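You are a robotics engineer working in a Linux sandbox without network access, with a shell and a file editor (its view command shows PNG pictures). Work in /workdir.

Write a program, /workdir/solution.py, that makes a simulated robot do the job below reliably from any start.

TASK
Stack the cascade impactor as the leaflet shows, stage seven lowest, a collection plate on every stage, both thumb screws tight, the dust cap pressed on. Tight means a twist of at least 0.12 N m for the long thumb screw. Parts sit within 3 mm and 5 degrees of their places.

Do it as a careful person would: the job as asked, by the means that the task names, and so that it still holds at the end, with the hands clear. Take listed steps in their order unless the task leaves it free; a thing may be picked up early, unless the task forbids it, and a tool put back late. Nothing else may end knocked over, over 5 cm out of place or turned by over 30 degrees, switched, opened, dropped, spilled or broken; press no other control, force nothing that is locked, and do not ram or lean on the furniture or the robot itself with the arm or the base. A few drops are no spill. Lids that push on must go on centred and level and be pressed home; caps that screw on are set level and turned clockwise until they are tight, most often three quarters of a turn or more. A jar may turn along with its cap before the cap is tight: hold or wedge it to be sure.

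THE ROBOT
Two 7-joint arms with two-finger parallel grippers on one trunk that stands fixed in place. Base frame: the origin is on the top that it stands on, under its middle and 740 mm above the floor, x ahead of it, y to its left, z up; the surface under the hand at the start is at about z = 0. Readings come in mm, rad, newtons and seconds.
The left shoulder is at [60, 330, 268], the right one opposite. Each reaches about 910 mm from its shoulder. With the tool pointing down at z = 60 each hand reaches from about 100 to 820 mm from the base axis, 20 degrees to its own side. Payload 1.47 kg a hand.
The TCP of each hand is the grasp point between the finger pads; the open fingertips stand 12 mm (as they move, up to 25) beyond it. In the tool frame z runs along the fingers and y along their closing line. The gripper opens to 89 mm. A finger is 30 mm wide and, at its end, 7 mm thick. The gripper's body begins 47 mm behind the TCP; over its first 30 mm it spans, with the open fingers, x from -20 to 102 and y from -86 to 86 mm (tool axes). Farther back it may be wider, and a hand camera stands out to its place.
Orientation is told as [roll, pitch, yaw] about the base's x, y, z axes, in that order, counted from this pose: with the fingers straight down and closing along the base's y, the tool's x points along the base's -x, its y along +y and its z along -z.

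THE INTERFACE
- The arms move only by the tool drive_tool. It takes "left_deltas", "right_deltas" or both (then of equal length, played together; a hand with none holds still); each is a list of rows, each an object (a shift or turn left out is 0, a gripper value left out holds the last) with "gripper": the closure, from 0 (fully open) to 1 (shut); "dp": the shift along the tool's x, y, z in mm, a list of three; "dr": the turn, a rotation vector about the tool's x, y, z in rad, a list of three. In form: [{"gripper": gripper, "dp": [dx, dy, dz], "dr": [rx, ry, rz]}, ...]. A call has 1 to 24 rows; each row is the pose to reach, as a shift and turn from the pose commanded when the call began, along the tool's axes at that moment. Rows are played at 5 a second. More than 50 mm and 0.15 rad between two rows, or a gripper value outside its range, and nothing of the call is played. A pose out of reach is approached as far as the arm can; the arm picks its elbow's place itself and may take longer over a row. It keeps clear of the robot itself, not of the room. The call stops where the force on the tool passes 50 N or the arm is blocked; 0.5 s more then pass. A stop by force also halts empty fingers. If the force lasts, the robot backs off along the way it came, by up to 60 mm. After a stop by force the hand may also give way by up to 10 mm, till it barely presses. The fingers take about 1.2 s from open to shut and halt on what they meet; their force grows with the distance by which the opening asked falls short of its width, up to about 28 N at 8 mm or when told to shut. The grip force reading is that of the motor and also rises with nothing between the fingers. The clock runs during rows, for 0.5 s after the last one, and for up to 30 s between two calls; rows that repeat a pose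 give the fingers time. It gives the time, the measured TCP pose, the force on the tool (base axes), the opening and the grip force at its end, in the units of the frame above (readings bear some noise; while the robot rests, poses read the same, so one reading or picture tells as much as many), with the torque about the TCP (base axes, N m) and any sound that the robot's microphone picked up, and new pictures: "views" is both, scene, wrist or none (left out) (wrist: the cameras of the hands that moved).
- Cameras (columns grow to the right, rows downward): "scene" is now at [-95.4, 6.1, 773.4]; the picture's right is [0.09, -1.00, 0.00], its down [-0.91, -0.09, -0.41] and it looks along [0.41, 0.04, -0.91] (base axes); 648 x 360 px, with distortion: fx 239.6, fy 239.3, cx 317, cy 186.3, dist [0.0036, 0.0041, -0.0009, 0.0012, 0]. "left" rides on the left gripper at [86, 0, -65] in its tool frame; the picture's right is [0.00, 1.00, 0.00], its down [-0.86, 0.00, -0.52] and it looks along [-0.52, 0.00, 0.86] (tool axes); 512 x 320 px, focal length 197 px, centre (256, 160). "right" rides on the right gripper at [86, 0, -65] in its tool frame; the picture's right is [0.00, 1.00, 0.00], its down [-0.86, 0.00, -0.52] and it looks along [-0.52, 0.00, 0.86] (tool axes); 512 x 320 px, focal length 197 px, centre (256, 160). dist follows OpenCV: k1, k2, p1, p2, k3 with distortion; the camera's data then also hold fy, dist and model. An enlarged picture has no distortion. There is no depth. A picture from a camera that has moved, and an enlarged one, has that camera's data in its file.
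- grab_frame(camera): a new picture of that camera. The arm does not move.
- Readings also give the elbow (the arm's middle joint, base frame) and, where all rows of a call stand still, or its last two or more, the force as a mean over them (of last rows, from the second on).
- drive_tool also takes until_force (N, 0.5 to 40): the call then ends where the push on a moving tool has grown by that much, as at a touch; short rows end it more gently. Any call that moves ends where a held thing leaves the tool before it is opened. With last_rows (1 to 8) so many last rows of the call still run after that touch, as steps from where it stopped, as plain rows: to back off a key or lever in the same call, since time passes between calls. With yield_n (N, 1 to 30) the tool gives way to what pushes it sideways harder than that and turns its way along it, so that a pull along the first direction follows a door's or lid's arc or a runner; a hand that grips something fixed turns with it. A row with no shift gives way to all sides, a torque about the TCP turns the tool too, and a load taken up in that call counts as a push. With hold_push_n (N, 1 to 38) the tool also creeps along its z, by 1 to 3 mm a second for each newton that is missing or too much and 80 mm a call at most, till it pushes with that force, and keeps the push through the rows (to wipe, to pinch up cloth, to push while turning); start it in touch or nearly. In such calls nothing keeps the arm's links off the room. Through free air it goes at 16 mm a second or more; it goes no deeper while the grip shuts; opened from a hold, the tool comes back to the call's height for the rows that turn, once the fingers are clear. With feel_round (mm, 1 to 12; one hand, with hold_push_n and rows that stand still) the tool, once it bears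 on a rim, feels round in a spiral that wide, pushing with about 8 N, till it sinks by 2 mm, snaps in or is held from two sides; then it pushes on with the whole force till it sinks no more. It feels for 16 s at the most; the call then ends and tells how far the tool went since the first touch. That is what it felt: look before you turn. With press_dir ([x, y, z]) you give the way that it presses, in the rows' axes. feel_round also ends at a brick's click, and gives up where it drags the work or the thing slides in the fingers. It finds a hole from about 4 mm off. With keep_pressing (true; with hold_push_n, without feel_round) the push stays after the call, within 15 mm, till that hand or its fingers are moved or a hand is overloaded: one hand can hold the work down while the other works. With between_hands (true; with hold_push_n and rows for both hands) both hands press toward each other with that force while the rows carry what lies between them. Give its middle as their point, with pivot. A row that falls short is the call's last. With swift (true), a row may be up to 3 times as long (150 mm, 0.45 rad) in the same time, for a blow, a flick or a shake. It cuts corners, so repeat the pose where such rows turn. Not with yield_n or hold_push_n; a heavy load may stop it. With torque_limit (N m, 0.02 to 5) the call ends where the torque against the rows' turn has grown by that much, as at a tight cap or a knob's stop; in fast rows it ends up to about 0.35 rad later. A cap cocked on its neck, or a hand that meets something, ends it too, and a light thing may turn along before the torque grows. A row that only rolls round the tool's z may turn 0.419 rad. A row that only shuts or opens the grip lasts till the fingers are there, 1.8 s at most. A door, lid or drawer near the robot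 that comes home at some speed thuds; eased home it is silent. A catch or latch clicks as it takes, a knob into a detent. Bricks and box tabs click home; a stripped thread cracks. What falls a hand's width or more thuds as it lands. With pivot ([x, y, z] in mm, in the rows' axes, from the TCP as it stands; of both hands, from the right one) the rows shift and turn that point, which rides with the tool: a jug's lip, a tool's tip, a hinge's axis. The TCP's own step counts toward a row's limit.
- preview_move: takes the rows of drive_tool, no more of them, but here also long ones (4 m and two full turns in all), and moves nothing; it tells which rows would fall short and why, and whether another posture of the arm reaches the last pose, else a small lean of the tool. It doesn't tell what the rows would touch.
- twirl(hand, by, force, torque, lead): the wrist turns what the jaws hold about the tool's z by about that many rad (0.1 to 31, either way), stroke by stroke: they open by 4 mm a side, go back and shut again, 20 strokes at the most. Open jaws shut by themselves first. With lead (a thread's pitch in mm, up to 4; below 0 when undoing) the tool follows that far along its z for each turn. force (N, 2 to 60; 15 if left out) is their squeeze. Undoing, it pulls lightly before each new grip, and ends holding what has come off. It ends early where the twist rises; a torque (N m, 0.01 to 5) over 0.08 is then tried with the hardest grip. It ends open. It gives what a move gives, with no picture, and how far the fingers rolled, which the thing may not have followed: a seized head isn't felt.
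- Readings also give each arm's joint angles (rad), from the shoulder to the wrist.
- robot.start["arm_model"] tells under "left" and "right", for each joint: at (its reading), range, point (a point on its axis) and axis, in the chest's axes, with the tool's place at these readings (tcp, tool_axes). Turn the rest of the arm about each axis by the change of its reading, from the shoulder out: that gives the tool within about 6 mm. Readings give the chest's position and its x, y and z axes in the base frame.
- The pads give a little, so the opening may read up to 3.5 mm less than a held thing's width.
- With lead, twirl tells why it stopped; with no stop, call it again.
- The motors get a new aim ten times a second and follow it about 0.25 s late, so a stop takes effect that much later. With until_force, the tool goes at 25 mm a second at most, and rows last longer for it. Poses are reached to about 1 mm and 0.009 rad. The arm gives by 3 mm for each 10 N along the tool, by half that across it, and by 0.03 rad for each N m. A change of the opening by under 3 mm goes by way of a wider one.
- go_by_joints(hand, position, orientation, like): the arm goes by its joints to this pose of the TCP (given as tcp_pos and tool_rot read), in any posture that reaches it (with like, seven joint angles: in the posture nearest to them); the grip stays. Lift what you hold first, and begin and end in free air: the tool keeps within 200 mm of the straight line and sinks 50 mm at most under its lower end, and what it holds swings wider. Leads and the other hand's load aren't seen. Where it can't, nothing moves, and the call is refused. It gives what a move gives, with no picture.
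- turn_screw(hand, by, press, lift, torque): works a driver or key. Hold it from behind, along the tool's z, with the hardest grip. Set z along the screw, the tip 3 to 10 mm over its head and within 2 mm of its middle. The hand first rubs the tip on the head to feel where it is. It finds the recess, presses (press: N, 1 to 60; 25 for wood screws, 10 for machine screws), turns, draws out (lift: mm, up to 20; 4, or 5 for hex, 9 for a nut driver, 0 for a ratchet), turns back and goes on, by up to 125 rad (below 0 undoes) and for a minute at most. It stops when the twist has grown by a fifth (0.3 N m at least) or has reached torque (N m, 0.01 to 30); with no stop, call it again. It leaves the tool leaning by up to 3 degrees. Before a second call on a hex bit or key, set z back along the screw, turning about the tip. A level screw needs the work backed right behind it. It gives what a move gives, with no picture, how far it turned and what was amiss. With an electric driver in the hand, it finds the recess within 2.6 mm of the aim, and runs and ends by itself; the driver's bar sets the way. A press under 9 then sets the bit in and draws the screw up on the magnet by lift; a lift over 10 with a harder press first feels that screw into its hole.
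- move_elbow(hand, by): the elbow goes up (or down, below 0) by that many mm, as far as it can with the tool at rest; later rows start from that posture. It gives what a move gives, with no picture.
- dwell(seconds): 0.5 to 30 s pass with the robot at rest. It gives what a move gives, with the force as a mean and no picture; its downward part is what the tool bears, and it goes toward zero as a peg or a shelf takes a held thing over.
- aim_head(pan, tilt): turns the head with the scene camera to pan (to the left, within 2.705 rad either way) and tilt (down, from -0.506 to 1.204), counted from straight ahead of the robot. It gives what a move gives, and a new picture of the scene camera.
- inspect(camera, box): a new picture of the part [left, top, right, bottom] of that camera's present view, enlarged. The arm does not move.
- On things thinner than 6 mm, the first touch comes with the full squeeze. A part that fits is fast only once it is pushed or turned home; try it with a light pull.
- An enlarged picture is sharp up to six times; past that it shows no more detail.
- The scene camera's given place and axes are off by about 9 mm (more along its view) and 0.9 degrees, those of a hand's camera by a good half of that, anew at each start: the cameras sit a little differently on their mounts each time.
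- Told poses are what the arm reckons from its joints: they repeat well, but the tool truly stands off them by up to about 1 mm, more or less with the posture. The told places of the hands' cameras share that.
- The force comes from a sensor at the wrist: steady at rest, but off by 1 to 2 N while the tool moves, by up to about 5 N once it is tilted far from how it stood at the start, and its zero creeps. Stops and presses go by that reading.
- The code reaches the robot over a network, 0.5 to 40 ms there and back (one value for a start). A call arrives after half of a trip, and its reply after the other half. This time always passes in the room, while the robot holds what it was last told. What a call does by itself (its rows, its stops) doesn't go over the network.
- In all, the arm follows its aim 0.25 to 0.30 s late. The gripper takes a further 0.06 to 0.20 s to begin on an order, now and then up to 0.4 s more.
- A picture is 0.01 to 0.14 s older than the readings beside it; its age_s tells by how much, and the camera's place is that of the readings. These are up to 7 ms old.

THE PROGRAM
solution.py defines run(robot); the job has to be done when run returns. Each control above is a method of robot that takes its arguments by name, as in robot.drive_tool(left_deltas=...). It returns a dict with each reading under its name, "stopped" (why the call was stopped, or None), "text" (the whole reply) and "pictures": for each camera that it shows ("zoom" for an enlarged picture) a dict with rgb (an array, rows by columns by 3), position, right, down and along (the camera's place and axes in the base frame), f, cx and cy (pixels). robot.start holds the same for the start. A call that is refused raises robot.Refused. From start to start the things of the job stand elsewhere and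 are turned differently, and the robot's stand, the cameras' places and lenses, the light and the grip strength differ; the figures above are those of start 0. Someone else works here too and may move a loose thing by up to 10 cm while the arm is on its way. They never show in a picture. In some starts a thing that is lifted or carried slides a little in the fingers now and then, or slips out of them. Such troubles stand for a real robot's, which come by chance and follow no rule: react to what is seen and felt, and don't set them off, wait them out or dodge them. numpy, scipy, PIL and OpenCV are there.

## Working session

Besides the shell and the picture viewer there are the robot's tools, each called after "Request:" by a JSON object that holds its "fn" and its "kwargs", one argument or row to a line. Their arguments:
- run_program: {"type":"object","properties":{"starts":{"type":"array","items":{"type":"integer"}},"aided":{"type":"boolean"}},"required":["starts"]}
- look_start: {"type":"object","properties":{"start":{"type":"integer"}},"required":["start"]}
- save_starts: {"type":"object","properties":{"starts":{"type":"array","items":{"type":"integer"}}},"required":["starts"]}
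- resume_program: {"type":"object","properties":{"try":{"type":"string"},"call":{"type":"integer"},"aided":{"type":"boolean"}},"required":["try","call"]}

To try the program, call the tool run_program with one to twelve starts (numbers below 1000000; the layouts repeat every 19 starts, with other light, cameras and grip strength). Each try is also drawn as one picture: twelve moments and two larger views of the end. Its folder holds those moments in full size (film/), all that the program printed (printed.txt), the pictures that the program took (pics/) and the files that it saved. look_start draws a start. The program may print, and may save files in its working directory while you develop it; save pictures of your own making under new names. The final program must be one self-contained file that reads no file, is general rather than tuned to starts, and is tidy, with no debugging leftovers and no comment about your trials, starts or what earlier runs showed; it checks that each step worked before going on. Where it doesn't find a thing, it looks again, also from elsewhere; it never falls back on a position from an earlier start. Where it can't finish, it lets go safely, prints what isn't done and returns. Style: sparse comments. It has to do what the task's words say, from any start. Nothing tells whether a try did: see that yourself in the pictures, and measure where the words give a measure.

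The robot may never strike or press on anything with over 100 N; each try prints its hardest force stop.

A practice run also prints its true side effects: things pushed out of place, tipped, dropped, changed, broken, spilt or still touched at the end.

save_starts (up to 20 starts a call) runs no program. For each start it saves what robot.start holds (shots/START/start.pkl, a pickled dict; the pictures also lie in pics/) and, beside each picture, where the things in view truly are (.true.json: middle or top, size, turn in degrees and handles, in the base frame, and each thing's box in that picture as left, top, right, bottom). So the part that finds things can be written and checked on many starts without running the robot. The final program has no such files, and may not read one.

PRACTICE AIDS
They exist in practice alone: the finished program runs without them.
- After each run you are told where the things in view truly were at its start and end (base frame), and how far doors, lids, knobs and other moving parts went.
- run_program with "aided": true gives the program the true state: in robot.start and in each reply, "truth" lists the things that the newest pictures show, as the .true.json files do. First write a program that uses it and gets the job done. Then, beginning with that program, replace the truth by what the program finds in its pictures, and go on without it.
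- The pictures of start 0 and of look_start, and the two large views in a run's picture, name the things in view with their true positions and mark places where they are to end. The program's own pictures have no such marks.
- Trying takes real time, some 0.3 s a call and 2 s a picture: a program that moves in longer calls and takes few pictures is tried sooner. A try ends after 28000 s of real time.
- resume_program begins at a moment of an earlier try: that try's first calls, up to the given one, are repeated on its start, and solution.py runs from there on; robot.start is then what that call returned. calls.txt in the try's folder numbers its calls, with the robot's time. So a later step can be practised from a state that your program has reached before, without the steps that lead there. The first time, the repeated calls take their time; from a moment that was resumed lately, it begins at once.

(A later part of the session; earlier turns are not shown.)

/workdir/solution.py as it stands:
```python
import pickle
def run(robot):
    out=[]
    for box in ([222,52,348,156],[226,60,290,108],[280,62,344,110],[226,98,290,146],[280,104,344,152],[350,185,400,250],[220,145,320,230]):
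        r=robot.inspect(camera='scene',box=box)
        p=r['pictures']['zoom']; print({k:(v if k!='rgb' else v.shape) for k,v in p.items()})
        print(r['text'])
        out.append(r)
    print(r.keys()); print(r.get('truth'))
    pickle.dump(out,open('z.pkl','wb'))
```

Request:
{"fn": "run_program", "kwargs": {
  "starts": [8],
  "aided": true
}}

```text
start 8: the program ran to its end; ended at 0 s after 7 calls; force stops 0; side effects: none; picture: runs/002_start8/film.png
truly, at the start (base frame, mm): impactor base middle [175.0, 354.0, 38.0], turned 89.0 degrees; backup filter middle [178.0, 173.0, 5.0], turned 145.0 degrees; black jet stage middle [362.0, 683.0, 11.0], turned -96.0 degrees; collection plate middle [80.0, -61.0, 5.0], turned -153.0 degrees; collection plate middle [164.0, -23.0, 5.0], turned -27.0 degrees; collection plate middle [299.0, -126.0, 5.0], turned -120.0 degrees; green jet stage middle [360.0, 183.0, 11.0], turned 178.0 degrees; collection plate middle [77.0, -205.0, 5.0], turned 124.0 degrees; yellow jet stage middle [76.0, 543.0, 11.0], turned -60.0 degrees; collection plate middle [286.0, 6.0, 5.0], turned -54.0 degrees; collection plate middle [67.0, 183.0, 5.0], turned -170.0 degrees; red jet stage middle [252.0, 155.0, 11.0], turned 175.0 degrees; collection plate middle [355.0, 55.0, 5.0], turned 25.0 degrees; inlet cone middle [368.0, 543.0, 31.0], turned 23.0 degrees; clamp yoke middle [352.0, 385.0, 6.0], turned 152.0 degrees; long thumb screw middle [156.0, -133.0, 86.0], turned -82.0 degrees
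truly, at the end (base frame, mm): impactor base middle [175.0, 354.0, 38.0], turned 89.0 degrees; backup filter middle [178.0, 173.0, 5.0], turned 145.0 degrees; black jet stage middle [362.0, 683.0, 11.0], turned -96.0 degrees; collection plate middle [80.0, -61.0, 5.0], turned -153.0 degrees; collection plate middle [164.0, -23.0, 5.0], turned -27.0 degrees; collection plate middle [299.0, -126.0, 5.0], turned -120.0 degrees; green jet stage middle [360.0, 183.0, 11.0], turned 178.0 degrees; collection plate middle [77.0, -205.0, 5.0], turned 124.0 degrees; yellow jet stage middle [76.0, 543.0, 11.0], turned -60.0 degrees; collection plate middle [286.0, 6.0, 5.0], turned -54.0 degrees; collection plate middle [67.0, 183.0, 5.0], turned -170.0 degrees; red jet stage middle [252.0, 155.0, 11.0], turned 175.0 degrees; collection plate middle [355.0, 55.0, 5.0], turned 25.0 degrees; inlet cone middle [368.0, 543.0, 31.0], turned 23.0 degrees; clamp yoke middle [352.0, 385.0, 6.0], turned 152.0 degrees; long thumb screw middle [156.0, -133.0, 86.0], turned -82.0 degrees
array([ 0.4513,  0.0813, -0.8886]), 'f': 977.9, 'cx': 522.8, 'cy': 174.3, 'age_s': 0.025, 'rgb': (359, 648, 3)}
4.22 times; it has an f, cx and cy of its own
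dict_keys(['stopped', 'text', '4.22 times; it has an f, cx and cy of its own', 'truth', 'pictures'])
[{'name': 'impactor base', 'centre': [175.0, 354.0, 38.0], 'size': [170.0, 95.0, 75.0], 'yaw': 89.0, 'tilt': 0, 'foot_top_z': [0.0, 75.0]}, {'name': 'backup filter', 'centre': [178.0, 173.0, 5.0], 'size': [39.0, 39.0, 10.0], 'yaw': 145.0, 'tilt': 0, 'foot_top_z': [0.0, 10.0]}, {'name': 'black jet stage', 'centre': [362.0, 683.0, 11.0], 'size': [56.0, 56.0, 22.0], 'yaw': -96.0, 'tilt': 0, 'foot_top_z': [0.0, 22.0]}, {'name': 'collection plate', 'centre': [80.0, -61.0, 5.0], 'size': [39.0, 39.0, 10.0], 'yaw': -153.0, 'tilt': 0, 'foot_top_z': [0.0, 10.0]}, {'name': 'collection plate', 'centre': [164.0, -23.0, 5.0], 'size': [39.0, 39.0, 10.0], 'yaw': -27.0, 'tilt': 0, 'foot_top_z': [0.0, 10.0]}, {'name': 'collection plate', 'centre': [299.0, -126.0, 5.0], 'size': [39.0, 39.0, 10.0], 'yaw': -120.0, 'tilt': 0, 'foot_top_z': [0.0, 10.0]}, {'name': 'green jet stage', 'centre': [360.0, 183.0, 11.0], 'size': [56.0, 56.0, 22.0], 'yaw': 178.0, 'tilt': 0, 'foot_top_z': [0.0, 22.0]}, {'name': 'collection plate', 'centre': [77.0, -205.0, 5.0], 'size': [39.0, 39.0, 10.0], 'yaw': 124.0, 'tilt': 0, 'foot_top_z': [0.0, 10.0]}, {'name': 'yellow jet stage', 'centre': [76.0, 543.0, 11.0], 'size': [56.0, 56.0, 22.0], 'yaw': -60.0, 'tilt': 0, 'foot_top_z': [0.0, 22.0]}, {'name': 'collection plate', 'centre': [286.0, 6.0, 5.0], 'size': [39.0, 39.0, 10.0], 'yaw': -54.0, 'tilt': 0, 'foot_top_z': [0.0, 10.0]}, {'name': 'collection plate', 'centre': [67.0, 183.0, 5.0], 'size': [39.0, 39.0, 10.0], 'yaw': -170.0, 'tilt': 0, 'foot_top_z': [0.0, 10.0]}, {'name': 'red jet stage', 'centre': [252.0, 155.0, 11.0], 'size': [56.0, 56.0, 22.0], 'yaw': 175.0, 'tilt': 0, 'foot_top_z': [0.0, 22.0]}, {'name': 'collection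 plate', 'centre': [355.0, 55.0, 5.0], 'size': [39.0, 39.0, 10.0], 'yaw': 25.0, 'tilt': 0, 'foot_top_z': [0.0, 10.0]}, {'name': 'inlet cone', 'centre': [368.0, 543.0, 31.0], 'size': [56.0, 56.0, 62.0], 'yaw': 23.0, 'tilt': 0, 'foot_top_z': [0.0, 62.0]}, {'name': 'clamp yoke', 'centre': [352.0, 385.0, 6.0], 'size': [148.0, 32.0, 11.0], 'yaw': 152.0, 'tilt': 0, 'foot_top_z': [0.0, 11.0]}, {'name': 'long thumb screw', 'centre': [156.0, -133.0, 86.0], 'size': [24.0, 24.0, 155.0], 'yaw': -82.0, 'tilt': 1, 'foot_top_z': [8.0, 163.0]}]
```

```bash
cd /workdir; ls -R runs/002_start8; cat runs/002_start8/calls.txt; head -c 1500 runs/002_start8/printed.txt
cat > mont.py <<'EOF'
import sys,cv2,numpy as np
def mont(out,files,cols=2,scale=1.0,label=True):
    ims=[cv2.imread(f) if isinstance(f,str) else f for f in files]
    ims=[cv2.resize(i,None,fx=scale,fy=scale,interpolation=cv2.INTER_CUBIC if scale>1 else cv2.INTER_AREA) for i in ims]
    h=max(i.shape[0] for i in ims); w=max(i.shape[1] for i in ims)
    rows=(len(ims)+cols-1)//cols
    M=np.zeros((rows*h,cols*w,3),np.uint8)
    for k,i in enumerate(ims):
        if label and isinstance(files[k],str): cv2.putText(i,files[k].split('/')[-1][:-4],(3,14),0,.45,(0,255,255),1)
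        M[k//cols*h:k//cols*h+i.shape[0],k%cols*w:k%cols*w+i.shape[1]]=i
    cv2.imwrite(out,M)
if __name__=='__main__':
    mont(sys.argv[1],sys.argv[4:],int(sys.argv[2]),float(sys.argv[3]))
EOF
python3 mont.py tmp/a.png 2 1.4 $(ls runs/002_start8/pics/*zoom*.png | sed -n 2,5p)
```

```text
runs/002_start8:
calls.txt
film
film.png
pics
printed.txt
solution.py
z.pkl

runs/002_start8/film:
00_0s.png
01_0s.png
02_0s.png
03_0s.png
04_0s.png
05_0s.png
06_0s.png
07_0s.png
08_0s.png
09_0s.png
10_0s.png
11_0s.png

runs/002_start8/pics:
000_left.json
000_left.png
000_right.json
000_right.png
000_scene.json
000_scene.png
001_zoom.json
001_zoom.png
002_zoom.json
002_zoom.png
003_zoom.json
003_zoom.png
004_zoom.json
004_zoom.png
005_zoom.json
005_zoom.png
006_zoom.json
006_zoom.png
007_zoom.json
007_zoom.png
1 0.0 s inspect
2 0.1 s inspect
3 0.1 s inspect
4 0.1 s inspect
5 0.2 s inspect
6 0.2 s inspect
7 0.2 s inspect
{'position': array([-91.7,  12.3, 777.1]), 'right': array([ 0.1773, -0.9842,  0.    ]), 'down': array([-0.8746, -0.1575, -0.4586]), 'along': array([ 0.4513,  0.0813, -0.8886]), 'f': 801.7, 'cx': 434.9, 'cy': 464.1, 'age_s': 0.036, 'rgb': (359, 648, 3)}
3.46 times; it has an f, cx and cy of its own
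{'position': array([-91.7,  12.3, 777.1]), 'right': array([ 0.1773, -0.9842,  0.    ]), 'down': array([-0.8746, -0.1575, -0.4586]), 'along': array([ 0.4513,  0.0813, -0.8886]), 'f': 1739.3, 'cx': 767.1, 'cy': 947.2, 'age_s': 0.032, 'rgb': (359, 648, 3)}
7.51 times; it has an f, cx and cy of its own
{'position': array([-91.7,  12.3, 777.1]), 'right': array([ 0.1773, -0.9842,  0.    ]), 'down': array([-0.8746, -0.1575, -0.4586]), 'along': array([ 0.4513,  0.0813, -0.8886]), 'f': 1736.2, 'cx': 361.8, 'cy': 930.7, 'age_s': 0.039, 'rgb': (359, 648, 3)}
7.50 times; it has an f, cx and cy of its own
{'position': array([-91.7,  12.3, 777.1]), 'right': array([ 0.1773, -0.9842,  0.    ]), 'down': array([-0.8746, -0.1575, -0.4586]), 'along': array([ 0.4513,  0.0813, -0.8886]), 'f': 1733.2, 'cx': 765.6, 'cy': 660.9, 'age_s': 0.035, 'rgb': (359, 648, 3)}
7.49 times; it has an f, cx and cy of its own
{'position': array([-91.7,  12.3, 777.1]), 'right': array([ 0.1773, -0.9842,  0.    ]), 'down': array([-0.8746, -0.1575, -0.4586]), 'along': array([ 0.4513,  0.0813, -0.8886]), 'f': 1736.2, 'cx': 361.4, 'cy': 616.7, 'age_s': 0.022, 'rgb': (359, 648, 3)}
7.50 times; it has an f, cx and cy of its own
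{
```

View /workdir/tmp/a.png

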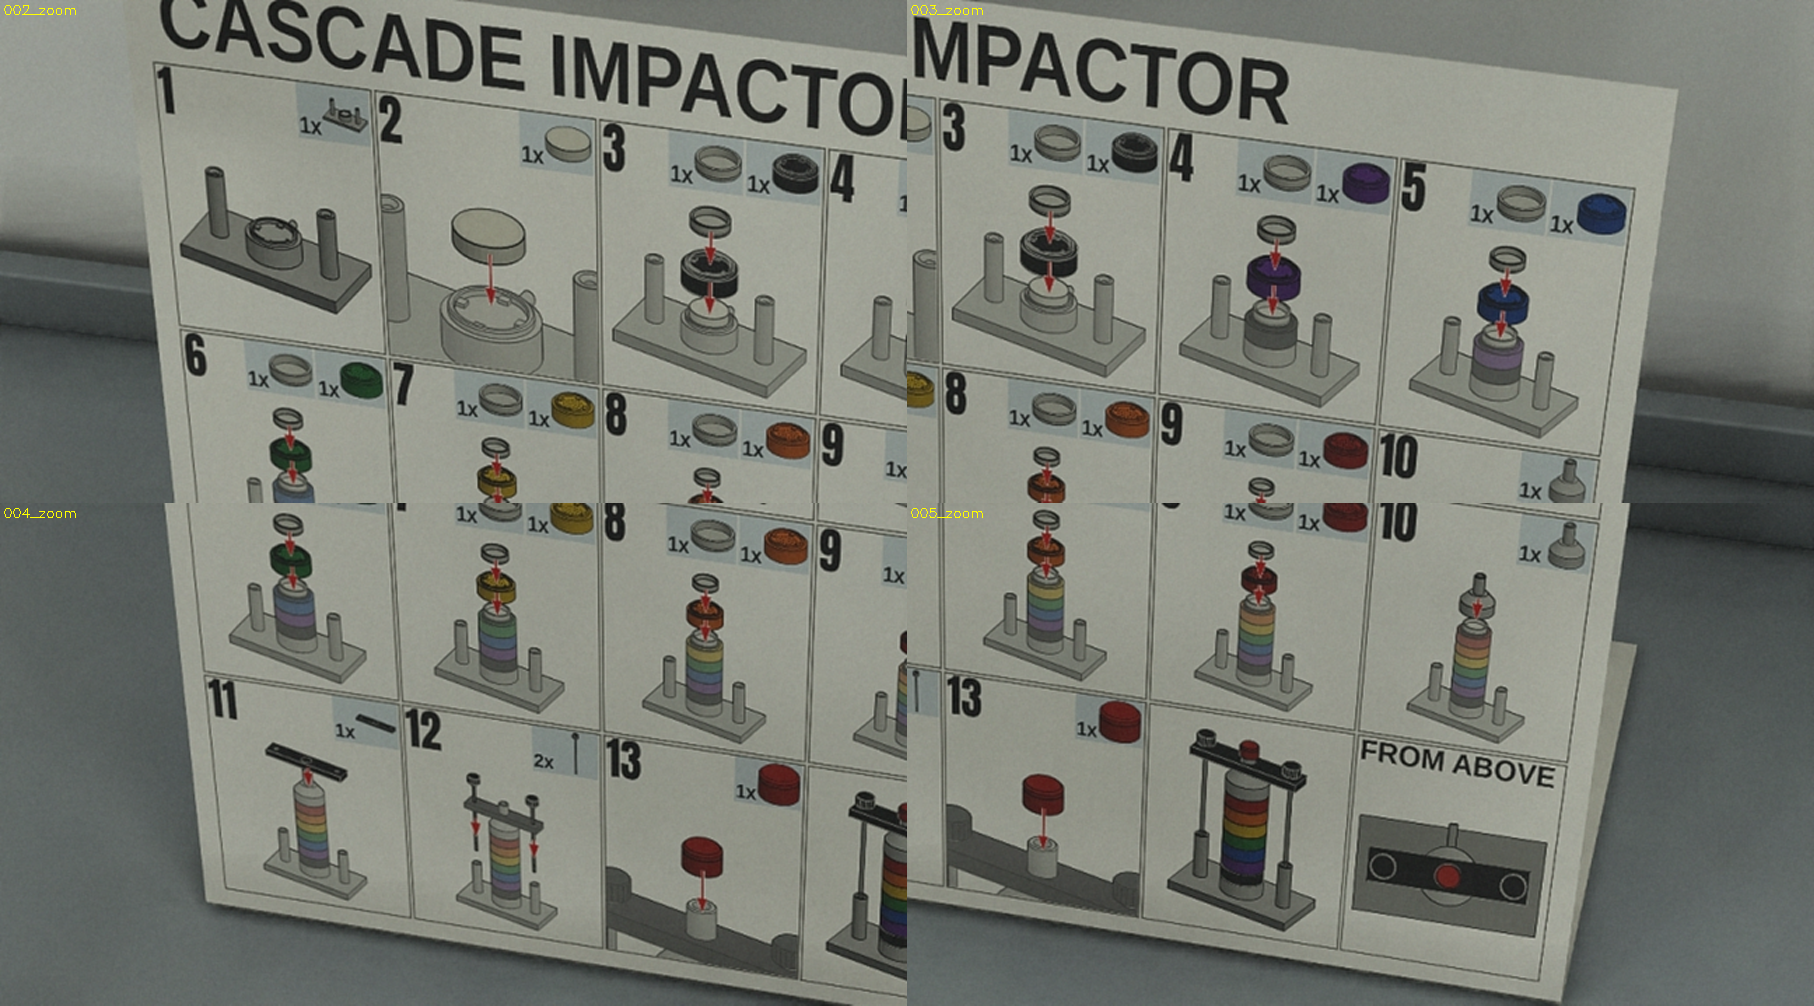

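View /workdir/runs/002_start8/film.png

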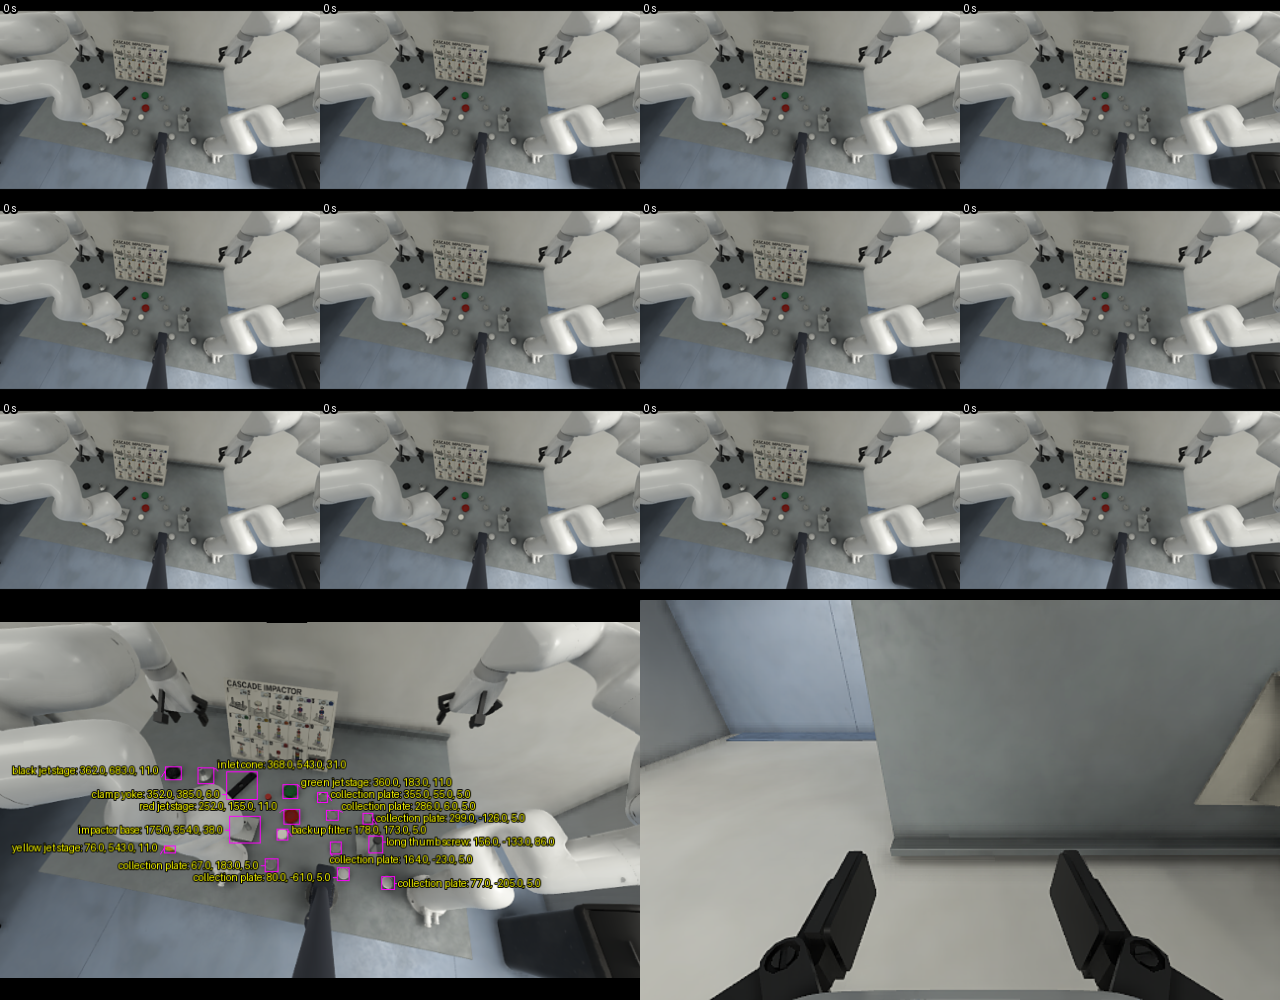

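```bash
cd /workdir; cat > lib0.py <<'EOF'
import pickle, time
import numpy as np
from scipy.spatial.transform import Rotation as Ro
R0=np.diag([-1.,1,-1])
def rot(rpy): return Ro.from_euler('xyz',rpy).as_matrix()@R0
class B:
    def __init__(s,robot):
        s.r=robot; s.s=robot.start; s.log=[]
    def upd(s,r,tag=''):
        if 'left_tcp_pos' in r: s.s=r
        s.log.append((tag,r)); return r
    def pose(s,h): return np.array(s.s[h+'_tcp_pos']),rot(s.s[h+'_tool_rot'])
    def go(s,h,p,R,g=None,step=40,**kw):
        for _ in range(4):
            p0,Ra=s.pose(h)
            dp=Ra.T@(np.array(p,float)-p0); dr=Ro.from_matrix(Ra.T@R).as_rotvec()
            n=max(1,int(np.ceil(max(np.linalg.norm(dp)/step,np.linalg.norm(dr)/.14))))
            rows=[dict(dp=(dp*k/n).tolist(),dr=(dr*k/n).tolist()) for k in range(1,min(n,24)+1)]
            if g is not None: rows[0]['gripper']=g
            t=time.time()
            r=s.upd(s.r.drive_tool(**{h+'_deltas':rows},**kw),'go')
            print('go',h,np.round(p,1),'->',r[h+'_tcp_pos'],r[h+'_tool_rot'],r['stopped'],r[h+'_joint angles'],r[h+'_force'],r[h+'_grip_width'],'t',r['time'])
            extra=[l for l in r['text'].split('\n') if not l.startswith(('left_','right_','chest','head','time'))]
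            if extra: print('   ',extra)
            if n<=24 or r['stopped']: return r
    def cam(s,h):
        p,R=s.pose(h)
        return p+R@[86,0,-65],R@np.array([[0,1,0],[-.857,0,-.515],[-.515,0,.857]]).T
    def zoom(s,h,P,rad,tag=''):
        c,M=s.cam(h); q=M.T@(np.array(P)-c); f=s.r.start['pictures'][h]['f']
        u,v=256+f*q[0]/q[2],160+f*q[1]/q[2]; w=f*rad/q[2]
        box=[int(max(0,u-w*1.6)),int(max(0,v-w)),int(min(512,u+w*1.6)),int(min(320,v+w))]
        r=s.r.inspect(camera=h,box=box); r['state']={k:v for k,v in s.s.items() if k!='pictures'}; r['P']=P
        return s.upd(r,tag)
    def save(s): pickle.dump(s.log,open('log.pkl','wb'))
EOF
cat lib0.py > solution.py; cat >> solution.py <<'EOF'
def run(robot):
    b=B(robot)
    # start 15
    for name,h,P,rad in [('base','left',[211,52,30],70),('plate','right',[165,-99,5],30),('red','left',[161,237,11],40),('cone','left',[387,210,30],50),('yoke','left',[383,45,6],55),('screws','right',[230,-332,80],110)]:
        z={'base':120,'cone':100,'screws':230}.get(name,70)
        for yaw in (0,-1.2 if h=='left' else 1.2):
            p,R=b.pose(h)
            b.go(h,[p[0],p[1],260],R)
            b.go(h,[P[0],P[1],260],rot([0,0,yaw]))
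            b.go(h,[P[0],P[1],z],rot([0,0,yaw]),views='wrist')
            b.zoom(h,P,rad,name)
            if name=='base': b.zoom(h,P,36,name)
        p,R=b.pose(h)
        b.go(h,[p[0],p[1],300],R)
        r=b.go(h,[350,350 if h=='left' else -350,300],rot([0,0,0]))
        if name=='base': pass
    print(r['text'])
    b.upd(robot.grab_frame(camera='scene'))
    b.save()
EOF
sed -i "s/    # start 15/    b.go('right',[350,-350,316],rot([0,0,0]))/" solution.py
```

```text
(no output)
```

Request:
{"fn": "run_program", "kwargs": {
  "starts": [15],
  "aided": true
}}

```text
start 15: the program ran to its end; ended at 82 s after 64 calls; force stops 0; side effects: none; picture: runs/003_start15/film.png
truly, at the start (base frame, mm): impactor base middle [211.0, 52.0, 38.0], turned -89.0 degrees; black jet stage middle [376.0, 434.0, 11.0], turned -5.0 degrees; collection plate middle [165.0, -99.0, 5.0], turned -53.0 degrees; purple jet stage middle [70.0, 180.0, 11.0], turned -98.0 degrees; collection plate middle [337.0, -152.0, 5.0], turned 65.0 degrees; collection plate middle [48.0, -178.0, 5.0], turned -78.0 degrees; yellow jet stage middle [287.0, 402.0, 11.0], turned 158.0 degrees; collection plate middle [246.0, -193.0, 5.0], turned 131.0 degrees; orange jet stage middle [251.0, 304.0, 11.0], turned 150.0 degrees; collection plate middle [419.0, -262.0, 5.0], turned -140.0 degrees; red jet stage middle [161.0, 237.0, 11.0], turned 162.0 degrees; collection plate middle [314.0, -59.0, 5.0], turned -1.0 degrees; inlet cone middle [387.0, 210.0, 31.0], turned -70.0 degrees; clamp yoke middle [383.0, 45.0, 6.0], turned -95.0 degrees; long thumb screw middle [197.0, -332.0, 86.0], turned -90.0 degrees; long thumb screw middle [266.0, -332.0, 86.0],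 turned -90.0 degrees
truly, at the end (base frame, mm): impactor base middle [211.0, 52.0, 38.0], turned -89.0 degrees; backup filter middle [84.0, -4.0, 5.0], turned 115.0 degrees; collection plate middle [165.0, -99.0, 5.0], turned -53.0 degrees; collection plate middle [337.0, -152.0, 5.0], turned 65.0 degrees; collection plate middle [48.0, -178.0, 5.0], turned -78.0 degrees; collection plate middle [246.0, -193.0, 5.0], turned 131.0 degrees; collection plate middle [419.0, -262.0, 5.0], turned -140.0 degrees; collection plate middle [314.0, -59.0, 5.0], turned -1.0 degrees; inlet cone middle [387.0, 210.0, 31.0], turned -70.0 degrees; clamp yoke middle [383.0, 45.0, 6.0], turned -95.0 degrees; long thumb screw middle [197.0, -332.0, 86.0], turned -90.0 degrees; long thumb screw middle [266.0, -332.0, 86.0], turned -90.0 degrees; dust cap middle [324.0, -257.0, 8.0], turned -95.0 degrees; screw stand middle [231.0, -332.0, 30.0], turned 0.0 degrees; leaflet middle [605.0, 115.0, 133.0], turned -84.0 degrees
["right joints allow a turn about the tool's z of: [6.283, -1.222]"]
go right [ 230 -332  260] -> [229.8, -332.8, 260.3] [-0.002, -0.004, 0.002] None [0.908, -1.389, -0.463, 2.704, -0.469, 1.782, -2.433] [0.1, -0.1, 0.5] 88.8 t 74.0
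    ["right joints allow a turn about the tool's z of: [5.236, -1.745]"]
go right [ 230 -332  230] -> [229.9, -331.2, 230.2] [-0.002, 0.002, 0.004] None [0.881, -1.424, -0.513, 2.791, -0.513, 1.735, -2.435] [0.0, 0.1, 0.3] 88.8 t 74.8
    ["right joints allow a turn about the tool's z of: [4.887, -1.396]"]
go right [ 229.9 -331.2  260. ] -> [229.8, -331.7, 259.9] [0.0, 0.004, 0.002] None [0.908, -1.381, -0.466, 2.7, -0.464, 1.778, -2.433] [0.0, -0.1, -0.2] 88.8 t 75.6
    ["right joints allow a turn about the tool's z of: [5.236, -1.745]"]
go right [ 230 -332  260] -> [230.4, -332.1, 260.1] [0.0, -0.005, 1.196] None [1.632, -1.78, -0.525, 2.62, -0.661, 2.211, -3.023] [0.2, 0.0, 0.2] 88.8 t 78.0
    ["right joints allow a turn about the tool's z of: [6.283, -0.524]"]
go right [ 230 -332  230] -> [230.1, -331.3, 229.7] [0.005, 0.007, 1.201] None [1.604, -1.857, -0.592, 2.702, -0.721, 2.215, -3.035] [0.0, 0.2, 0.4] 88.8 t 78.7
    ["right joints allow a turn about the tool's z of: [6.283, -0.175]"]
go right [ 230.1 -331.3  300. ] -> [229.2, -331.3, 300.6] [0.002, 0.002, 1.201] None [1.761, -1.696, -0.45, 2.487, -0.597, 2.271, -2.934] [0.0, 0.0, 0.2] 88.8 t 79.9
    ["right joints allow a turn about the tool's z of: [6.283, -1.047]"]
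go right [ 350 -350  300] -> [350.4, -350.5, 299.7] [-0.004, 0.004, 0.0] None [1.585, -1.424, -0.754, 2.29, -0.857, 2.039, -2.169] [-0.3, 0.0, 0.2] 88.8 t 82.2
    ["right joints allow a turn about the tool's z of: [6.283, -1.396]"]
time: 82.2
left_tcp_pos: [349.7, 349.6, 300.9]
left_tool_rot: [0.005, -0.004, 0.003]
left_force: [-0.5, -0.1, -0.1]
left_moment: [0.01, -0.08, 0.0]
left_grip_width: 88.8
left_finger_force: 0.2
left_joint angles: [-1.234, -1.025, 0.721, 2.356, 0.6, 1.651, 2.4]
left_elbow: [17.0, 101.9, 454.0]
right_tcp_pos: [350.4, -350.5, 299.7]
right_tool_rot: [-0.004, 0.004, 0.0]
right_force: [-0.3, 0.0, 0.2]
right_moment: [0.0, -0.03, -0.01]
right_grip_width: 88.8
right_finger_force: 0.1
right_joint angles: [1.585, -1.424, -0.754, 2.29, -0.857, 2.039, -2.169]
right_elbow: [100.0, -614.1, 348.9]
right joints allow a turn about the tool's z of: [6.283, -1.396]
chest position: [-0.2, 0.2, 268.0]
chest axes: [[1.0, 0.0, 0.0], [0.0, 1.0, 0.0], [0.0, 0.0, 1.0]]
head pan, tilt: [-0.019, 1.117]
```

```bash
cd /workdir; grep -v "joints allow" runs/003_start15/printed.txt | cut -c1-190 | head -36; ls runs/003_start15/pics | tr '\n' ' '; python3 mont.py tmp/a.png 3 1.2 $(ls runs/003_start15/pics/*.png | sed -n 4,15p);  python3 mont.py tmp/b.png 3 1.2 $(ls runs/003_start15/pics/*.png | sed -n 17,30p | grep -v -e xx)
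```

```text
go right [ 350 -350  316] -> [350.8, -349.8, 316.0] [0.0, 0.0, 0.0] None [0.361, -0.686, -0.304, 2.351, -0.192, 1.456, -2.997] [-0.2, 0.1, 0.0] 88.8 t 3.4
go left [435.4 470.  260. ] -> [435.3, 470.2, 260.2] [0.0, 0.001, -0.002] None [-1.031, -0.307, 0.604, 2.203, 0.185, 1.203, 2.623] [0.3, -0.1, 0.0] 88.8 t 4.2
go left [211  52 260] -> [240.5, 106.2, 260.2] [0.002, 0.0, 0.0] None [-0.62, -1.407, 0.829, 2.421, 0.873, 1.894, 3.06] [0.2, 0.3, -0.2] 88.8 t 6.9
go left [211  52 120] -> [240.4, 106.2, 259.1] [0.0, 0.001, 0.0] None [-0.62, -1.407, 0.831, 2.423, 0.874, 1.892, 3.06] [0.2, 0.0, 0.1] 88.8 t 7.7
go left [240.4 106.2 260. ] -> [240.3, 105.4, 260.1] [0.0, 0.001, 0.0] None [-0.62, -1.405, 0.829, 2.419, 0.874, 1.894, 3.061] [-0.1, -0.1, -0.3] 88.8 t 8.5
go left [211  52 260] -> [211.4, 52.1, 259.6] [0.0, 0.003, -1.199] None [-0.358, -1.206, 0.899, 2.367, 0.829, 1.726, 2.171] [0.2, 0.0, 0.3] 88.8 t 10.9
go left [211  52 120] -> [210.6, 52.6, 120.1] [0.002, -0.002, -1.197] None [-0.3, -1.288, 1.243, 2.625, 1.15, 1.478, 2.131] [0.0, -0.2, 0.2] 88.8 t 12.2
go left [210.6  52.6 300. ] -> [211.8, 52.2, 300.5] [0.003, -0.005, -1.197] None [-0.377, -1.164, 0.829, 2.269, 0.77, 1.789, 2.185] [0.1, 0.1, 0.0] 88.8 t 14.0
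go left [350 350 300] -> [350.7, 350.3, 299.5] [0.0, 0.002, 0.0] None [-1.07, -0.906, 0.661, 2.368, 0.503, 1.564, 2.515] [-0.2, -0.2, 0.1] 88.8 t 16.4
go right [ 350.8 -349.7  260. ] -> [350.7, -349.3, 259.6] [0.0, 0.002, 0.0] None [0.483, -0.721, -0.433, 2.505, -0.288, 1.323, -2.918] [0.0, 0.0, 0.1] 88.8 t 17.3
go right [165 -99 260] -> [164.9, -99.7, 260.1] [-0.004, -0.003, 0.0] None [0.771, -0.838, 0.279, 2.595, 0.206, 1.37, -2.222] [-0.2, 0.0, 0.0] 88.8 t 19.5
go right [165 -99  70] -> [164.1, -98.4, 69.7] [-0.002, 0.002, 0.0] None [0.803, -0.478, 0.431, 2.978, 0.333, 0.632, -2.224] [-0.3, -0.2, 0.0] 88.8 t 21.1
go right [164.1 -98.4 260. ] -> [164.3, -99.1, 259.8] [0.007, -0.002, 0.0] None [0.771, -0.845, 0.279, 2.601, 0.215, 1.363, -2.225] [-0.2, 0.0, 0.1] 88.8 t 22.6
go right [165 -99 260] -> [165.2, -98.8, 260.3] [0.004, 0.002, 1.202] None [1.375, -0.81, -0.176, 2.595, -0.127, 1.351, -3.063] [-0.1, 0.2, 0.1] 88.8 t 25.8
go right [165 -99  70] -> [164.8, -100.9, 70.3] [-0.002, 0.007, 1.196] None [1.6, -0.511, -0.567, 2.972, -0.443, 0.667, -2.885] [0.0, 0.2, 0.3] 88.8 t 27.4
go right [ 164.8 -100.9  300. ] -> [164.5, -101.3, 299.7] [-0.002, 0.0, 1.196] None [1.705, -0.878, -0.368, 2.477, -0.283, 1.511, -2.855] [-0.1, -0.1, 0.0] 88.8 t 29.2
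go right [ 350 -350  300] -> [350.3, -348.3, 300.2] [-0.002, -0.002, 0.002] None [1.094, -1.014, -0.719, 2.356, -0.599, 1.648, -2.536] [0.0, 0.0, 0.1] 88.8 t 32.3
go left [350.6 349.6 260. ] -> [349.9, 349.7, 259.9] [0.002, 0.002, -0.003] None [-1.047, -0.923, 0.71, 2.478, 0.546, 1.468, 2.506] [0.1, -0.3, 0.2] 88.8 t 33.1
go left [161 237 260] -> [161.0, 237.6, 259.7] [0.002, -0.004, -0.002] None [-0.408, -1.602, 0.435, 2.721, 0.476, 1.977, 2.92] [0.1, -0.3, 0.2] 88.8 t 35.3
go left [161 237  70] -> [161.1, 236.3, 258.9] [-0.002, 0.002, -0.002] None [-0.41, -1.599, 0.438, 2.721, 0.482, 1.979, 2.92] [-0.1, -0.1, 0.2] 88.8 t 36.0
go left [161.1 236.3 260. ] -> [161.2, 236.3, 259.8] [-0.002, 0.002, -0.002] None [-0.412, -1.597, 0.436, 2.717, 0.48, 1.979, 2.92] [0.0, -0.1, -0.1] 88.8 t 36.8
go left [161 237 260] -> [161.2, 237.2, 260.3] [-0.003, 0.002, -1.199] None [0.11, -1.401, 0.291, 2.758, 0.293, 1.773, 2.164] [0.0, 0.0, -0.2] 88.8 t 39.2
go left [161 237  70] -> [161.0, 237.1, 240.0] [-0.002, 0.002, -1.195] None [0.195, -1.421, 0.283, 2.827, 0.283, 1.724, 2.229] [0.3, -0.2, 0.3] 88.8 t 39.9
go left [161.  237.1 300. ] -> [161.1, 237.1, 300.6] [-0.002, 0.0, -1.195] None [0.15, -1.316, 0.236, 2.628, 0.237, 1.819, 2.217] [0.0, -0.2, 0.0] 88.8 t 40.9
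go left [350 350 300] -> [350.8, 350.1, 300.5] [0.002, -0.005, 0.0] None [-0.45, -0.686, 0.279, 2.402, 0.178, 1.405, 2.882] [-0.1, -0.3, 0.2] 88.8 t 43.3
go left [350.8 350.1 260. ] -> [349.7, 349.5, 259.9] [0.002, -0.002, -0.002] None [-0.445, -0.688, 0.3, 2.515, 0.195, 1.293, 2.876] [0.0, 0.0, 0.0] 88.8 t 44.2
go left [387 210 260] -> [387.5, 209.7, 259.9] [0.004, -0.002, 0.0] None [-0.693, -0.702, 0.829, 2.337, 0.506, 1.349, 3.025] [0.1, 0.1, -0.1] 88.8 t 45.8
go left [387 210 100] -> [386.4, 209.8, 100.2] [-0.007, 0.002, -0.002] None [-0.927, -0.62, 1.295, 2.597, 0.796, 0.913, 2.892] [0.0, -0.4, -0.1] 88.8 t 47.1
go left [386.4 209.8 260. ] -> [386.2, 209.7, 260.0] [-0.009, -0.005, -0.002] None [-0.822, -0.808, 0.892, 2.332, 0.614, 1.419, 2.923] [0.0, -0.1, -0.6] 88.8 t 48.5
go left [387 210 260] -> [387.6, 210.0, 259.7] [-0.003, 0.002, -1.203] None [-0.55, -0.607, 0.735, 2.342, 0.408, 1.304, 1.913] [-0.2, -0.4, 0.0] 88.8 t 50.9
go left [387 210 100] -> [385.8, 210.1, 100.8] [-0.007, 0.004, -1.201] None [-0.654, -0.344, 1.035, 2.628, 0.442, 0.752, 1.96] [0.1, -0.4, 0.3] 88.8 t 52.2
go left [385.8 210.1 300. ] -> [385.4, 209.8, 299.7] [-0.002, 0.0, -1.199] None [-0.565, -0.63, 0.7, 2.246, 0.394, 1.419, 1.911] [0.4, 0.0, 0.0] 88.8 t 53.8
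go left [350 350 300] -> [349.2, 349.5, 300.2] [0.0, -0.002, 0.004] None [-0.909, -0.831, 0.576, 2.384, 0.415, 1.506, 2.621] [-0.1, -0.2, 0.1] 88.8 t 56.2
go left [349.2 349.5 260. ] -> [349.4, 349.9, 259.7] [0.002, 0.0, 0.0] None [-0.909, -0.846, 0.63, 2.494, 0.463, 1.407, 2.601] [-0.4, -0.2, 0.1] 88.8 t 57.2
go left [383  45 260] -> [383.7, 45.6, 259.4] [0.002, -0.002, 0.002] None [-1.068, -1.183, 1.127, 2.014, 1.021, 1.766, 3.058] [0.0, -0.3, -0.1] 88.8 t 60.1
go left [383  45  70] -> [383.5, 45.7, 258.6] [0.002, -0.002, 0.002] None [-1.068, -1.185, 1.129, 2.016, 1.021, 1.765, 3.058] [-0.2, -0.1, 0.4] 88.8 t 61.7
000_left.json 000_left.png 000_right.json 000_right.png 000_scene.json 000_scene.png 005_left.json 005_left.png 006_zoom.json 006_zoom.png 007_zoom.json 007_zoom.png 010_left.json 010_left.png 012_zoom.json 012_zoom.png 013_zoom.json 013_zoom.png 019_right.json 019_right.png 020_zoom.json 020_zoom.png 024_right.json 024_right.png 025_zoom.json 025_zoom.png 032_left.json 032_left.png 033_zoom.json 033_zoom.png 036_left.json 036_left.png 037_zoom.json 037_zoom.png 043_left.json 043_left.png 045_zoom.json 045_zoom.png 048_left.json 048_left.png 050_zoom.json 050_zoom.png 056_left.json 056_left.png 057_zoom.json 057_zoom.png 060_left.json 060_left.png 062_zoom.json 062_zoom.png 068_right.json 068_right.png 069_zoom.json 069_zoom.png 073_right.json 073_right.png 074_zoom.json 074_zoom.png 077_scene.json 077_scene.png 
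```

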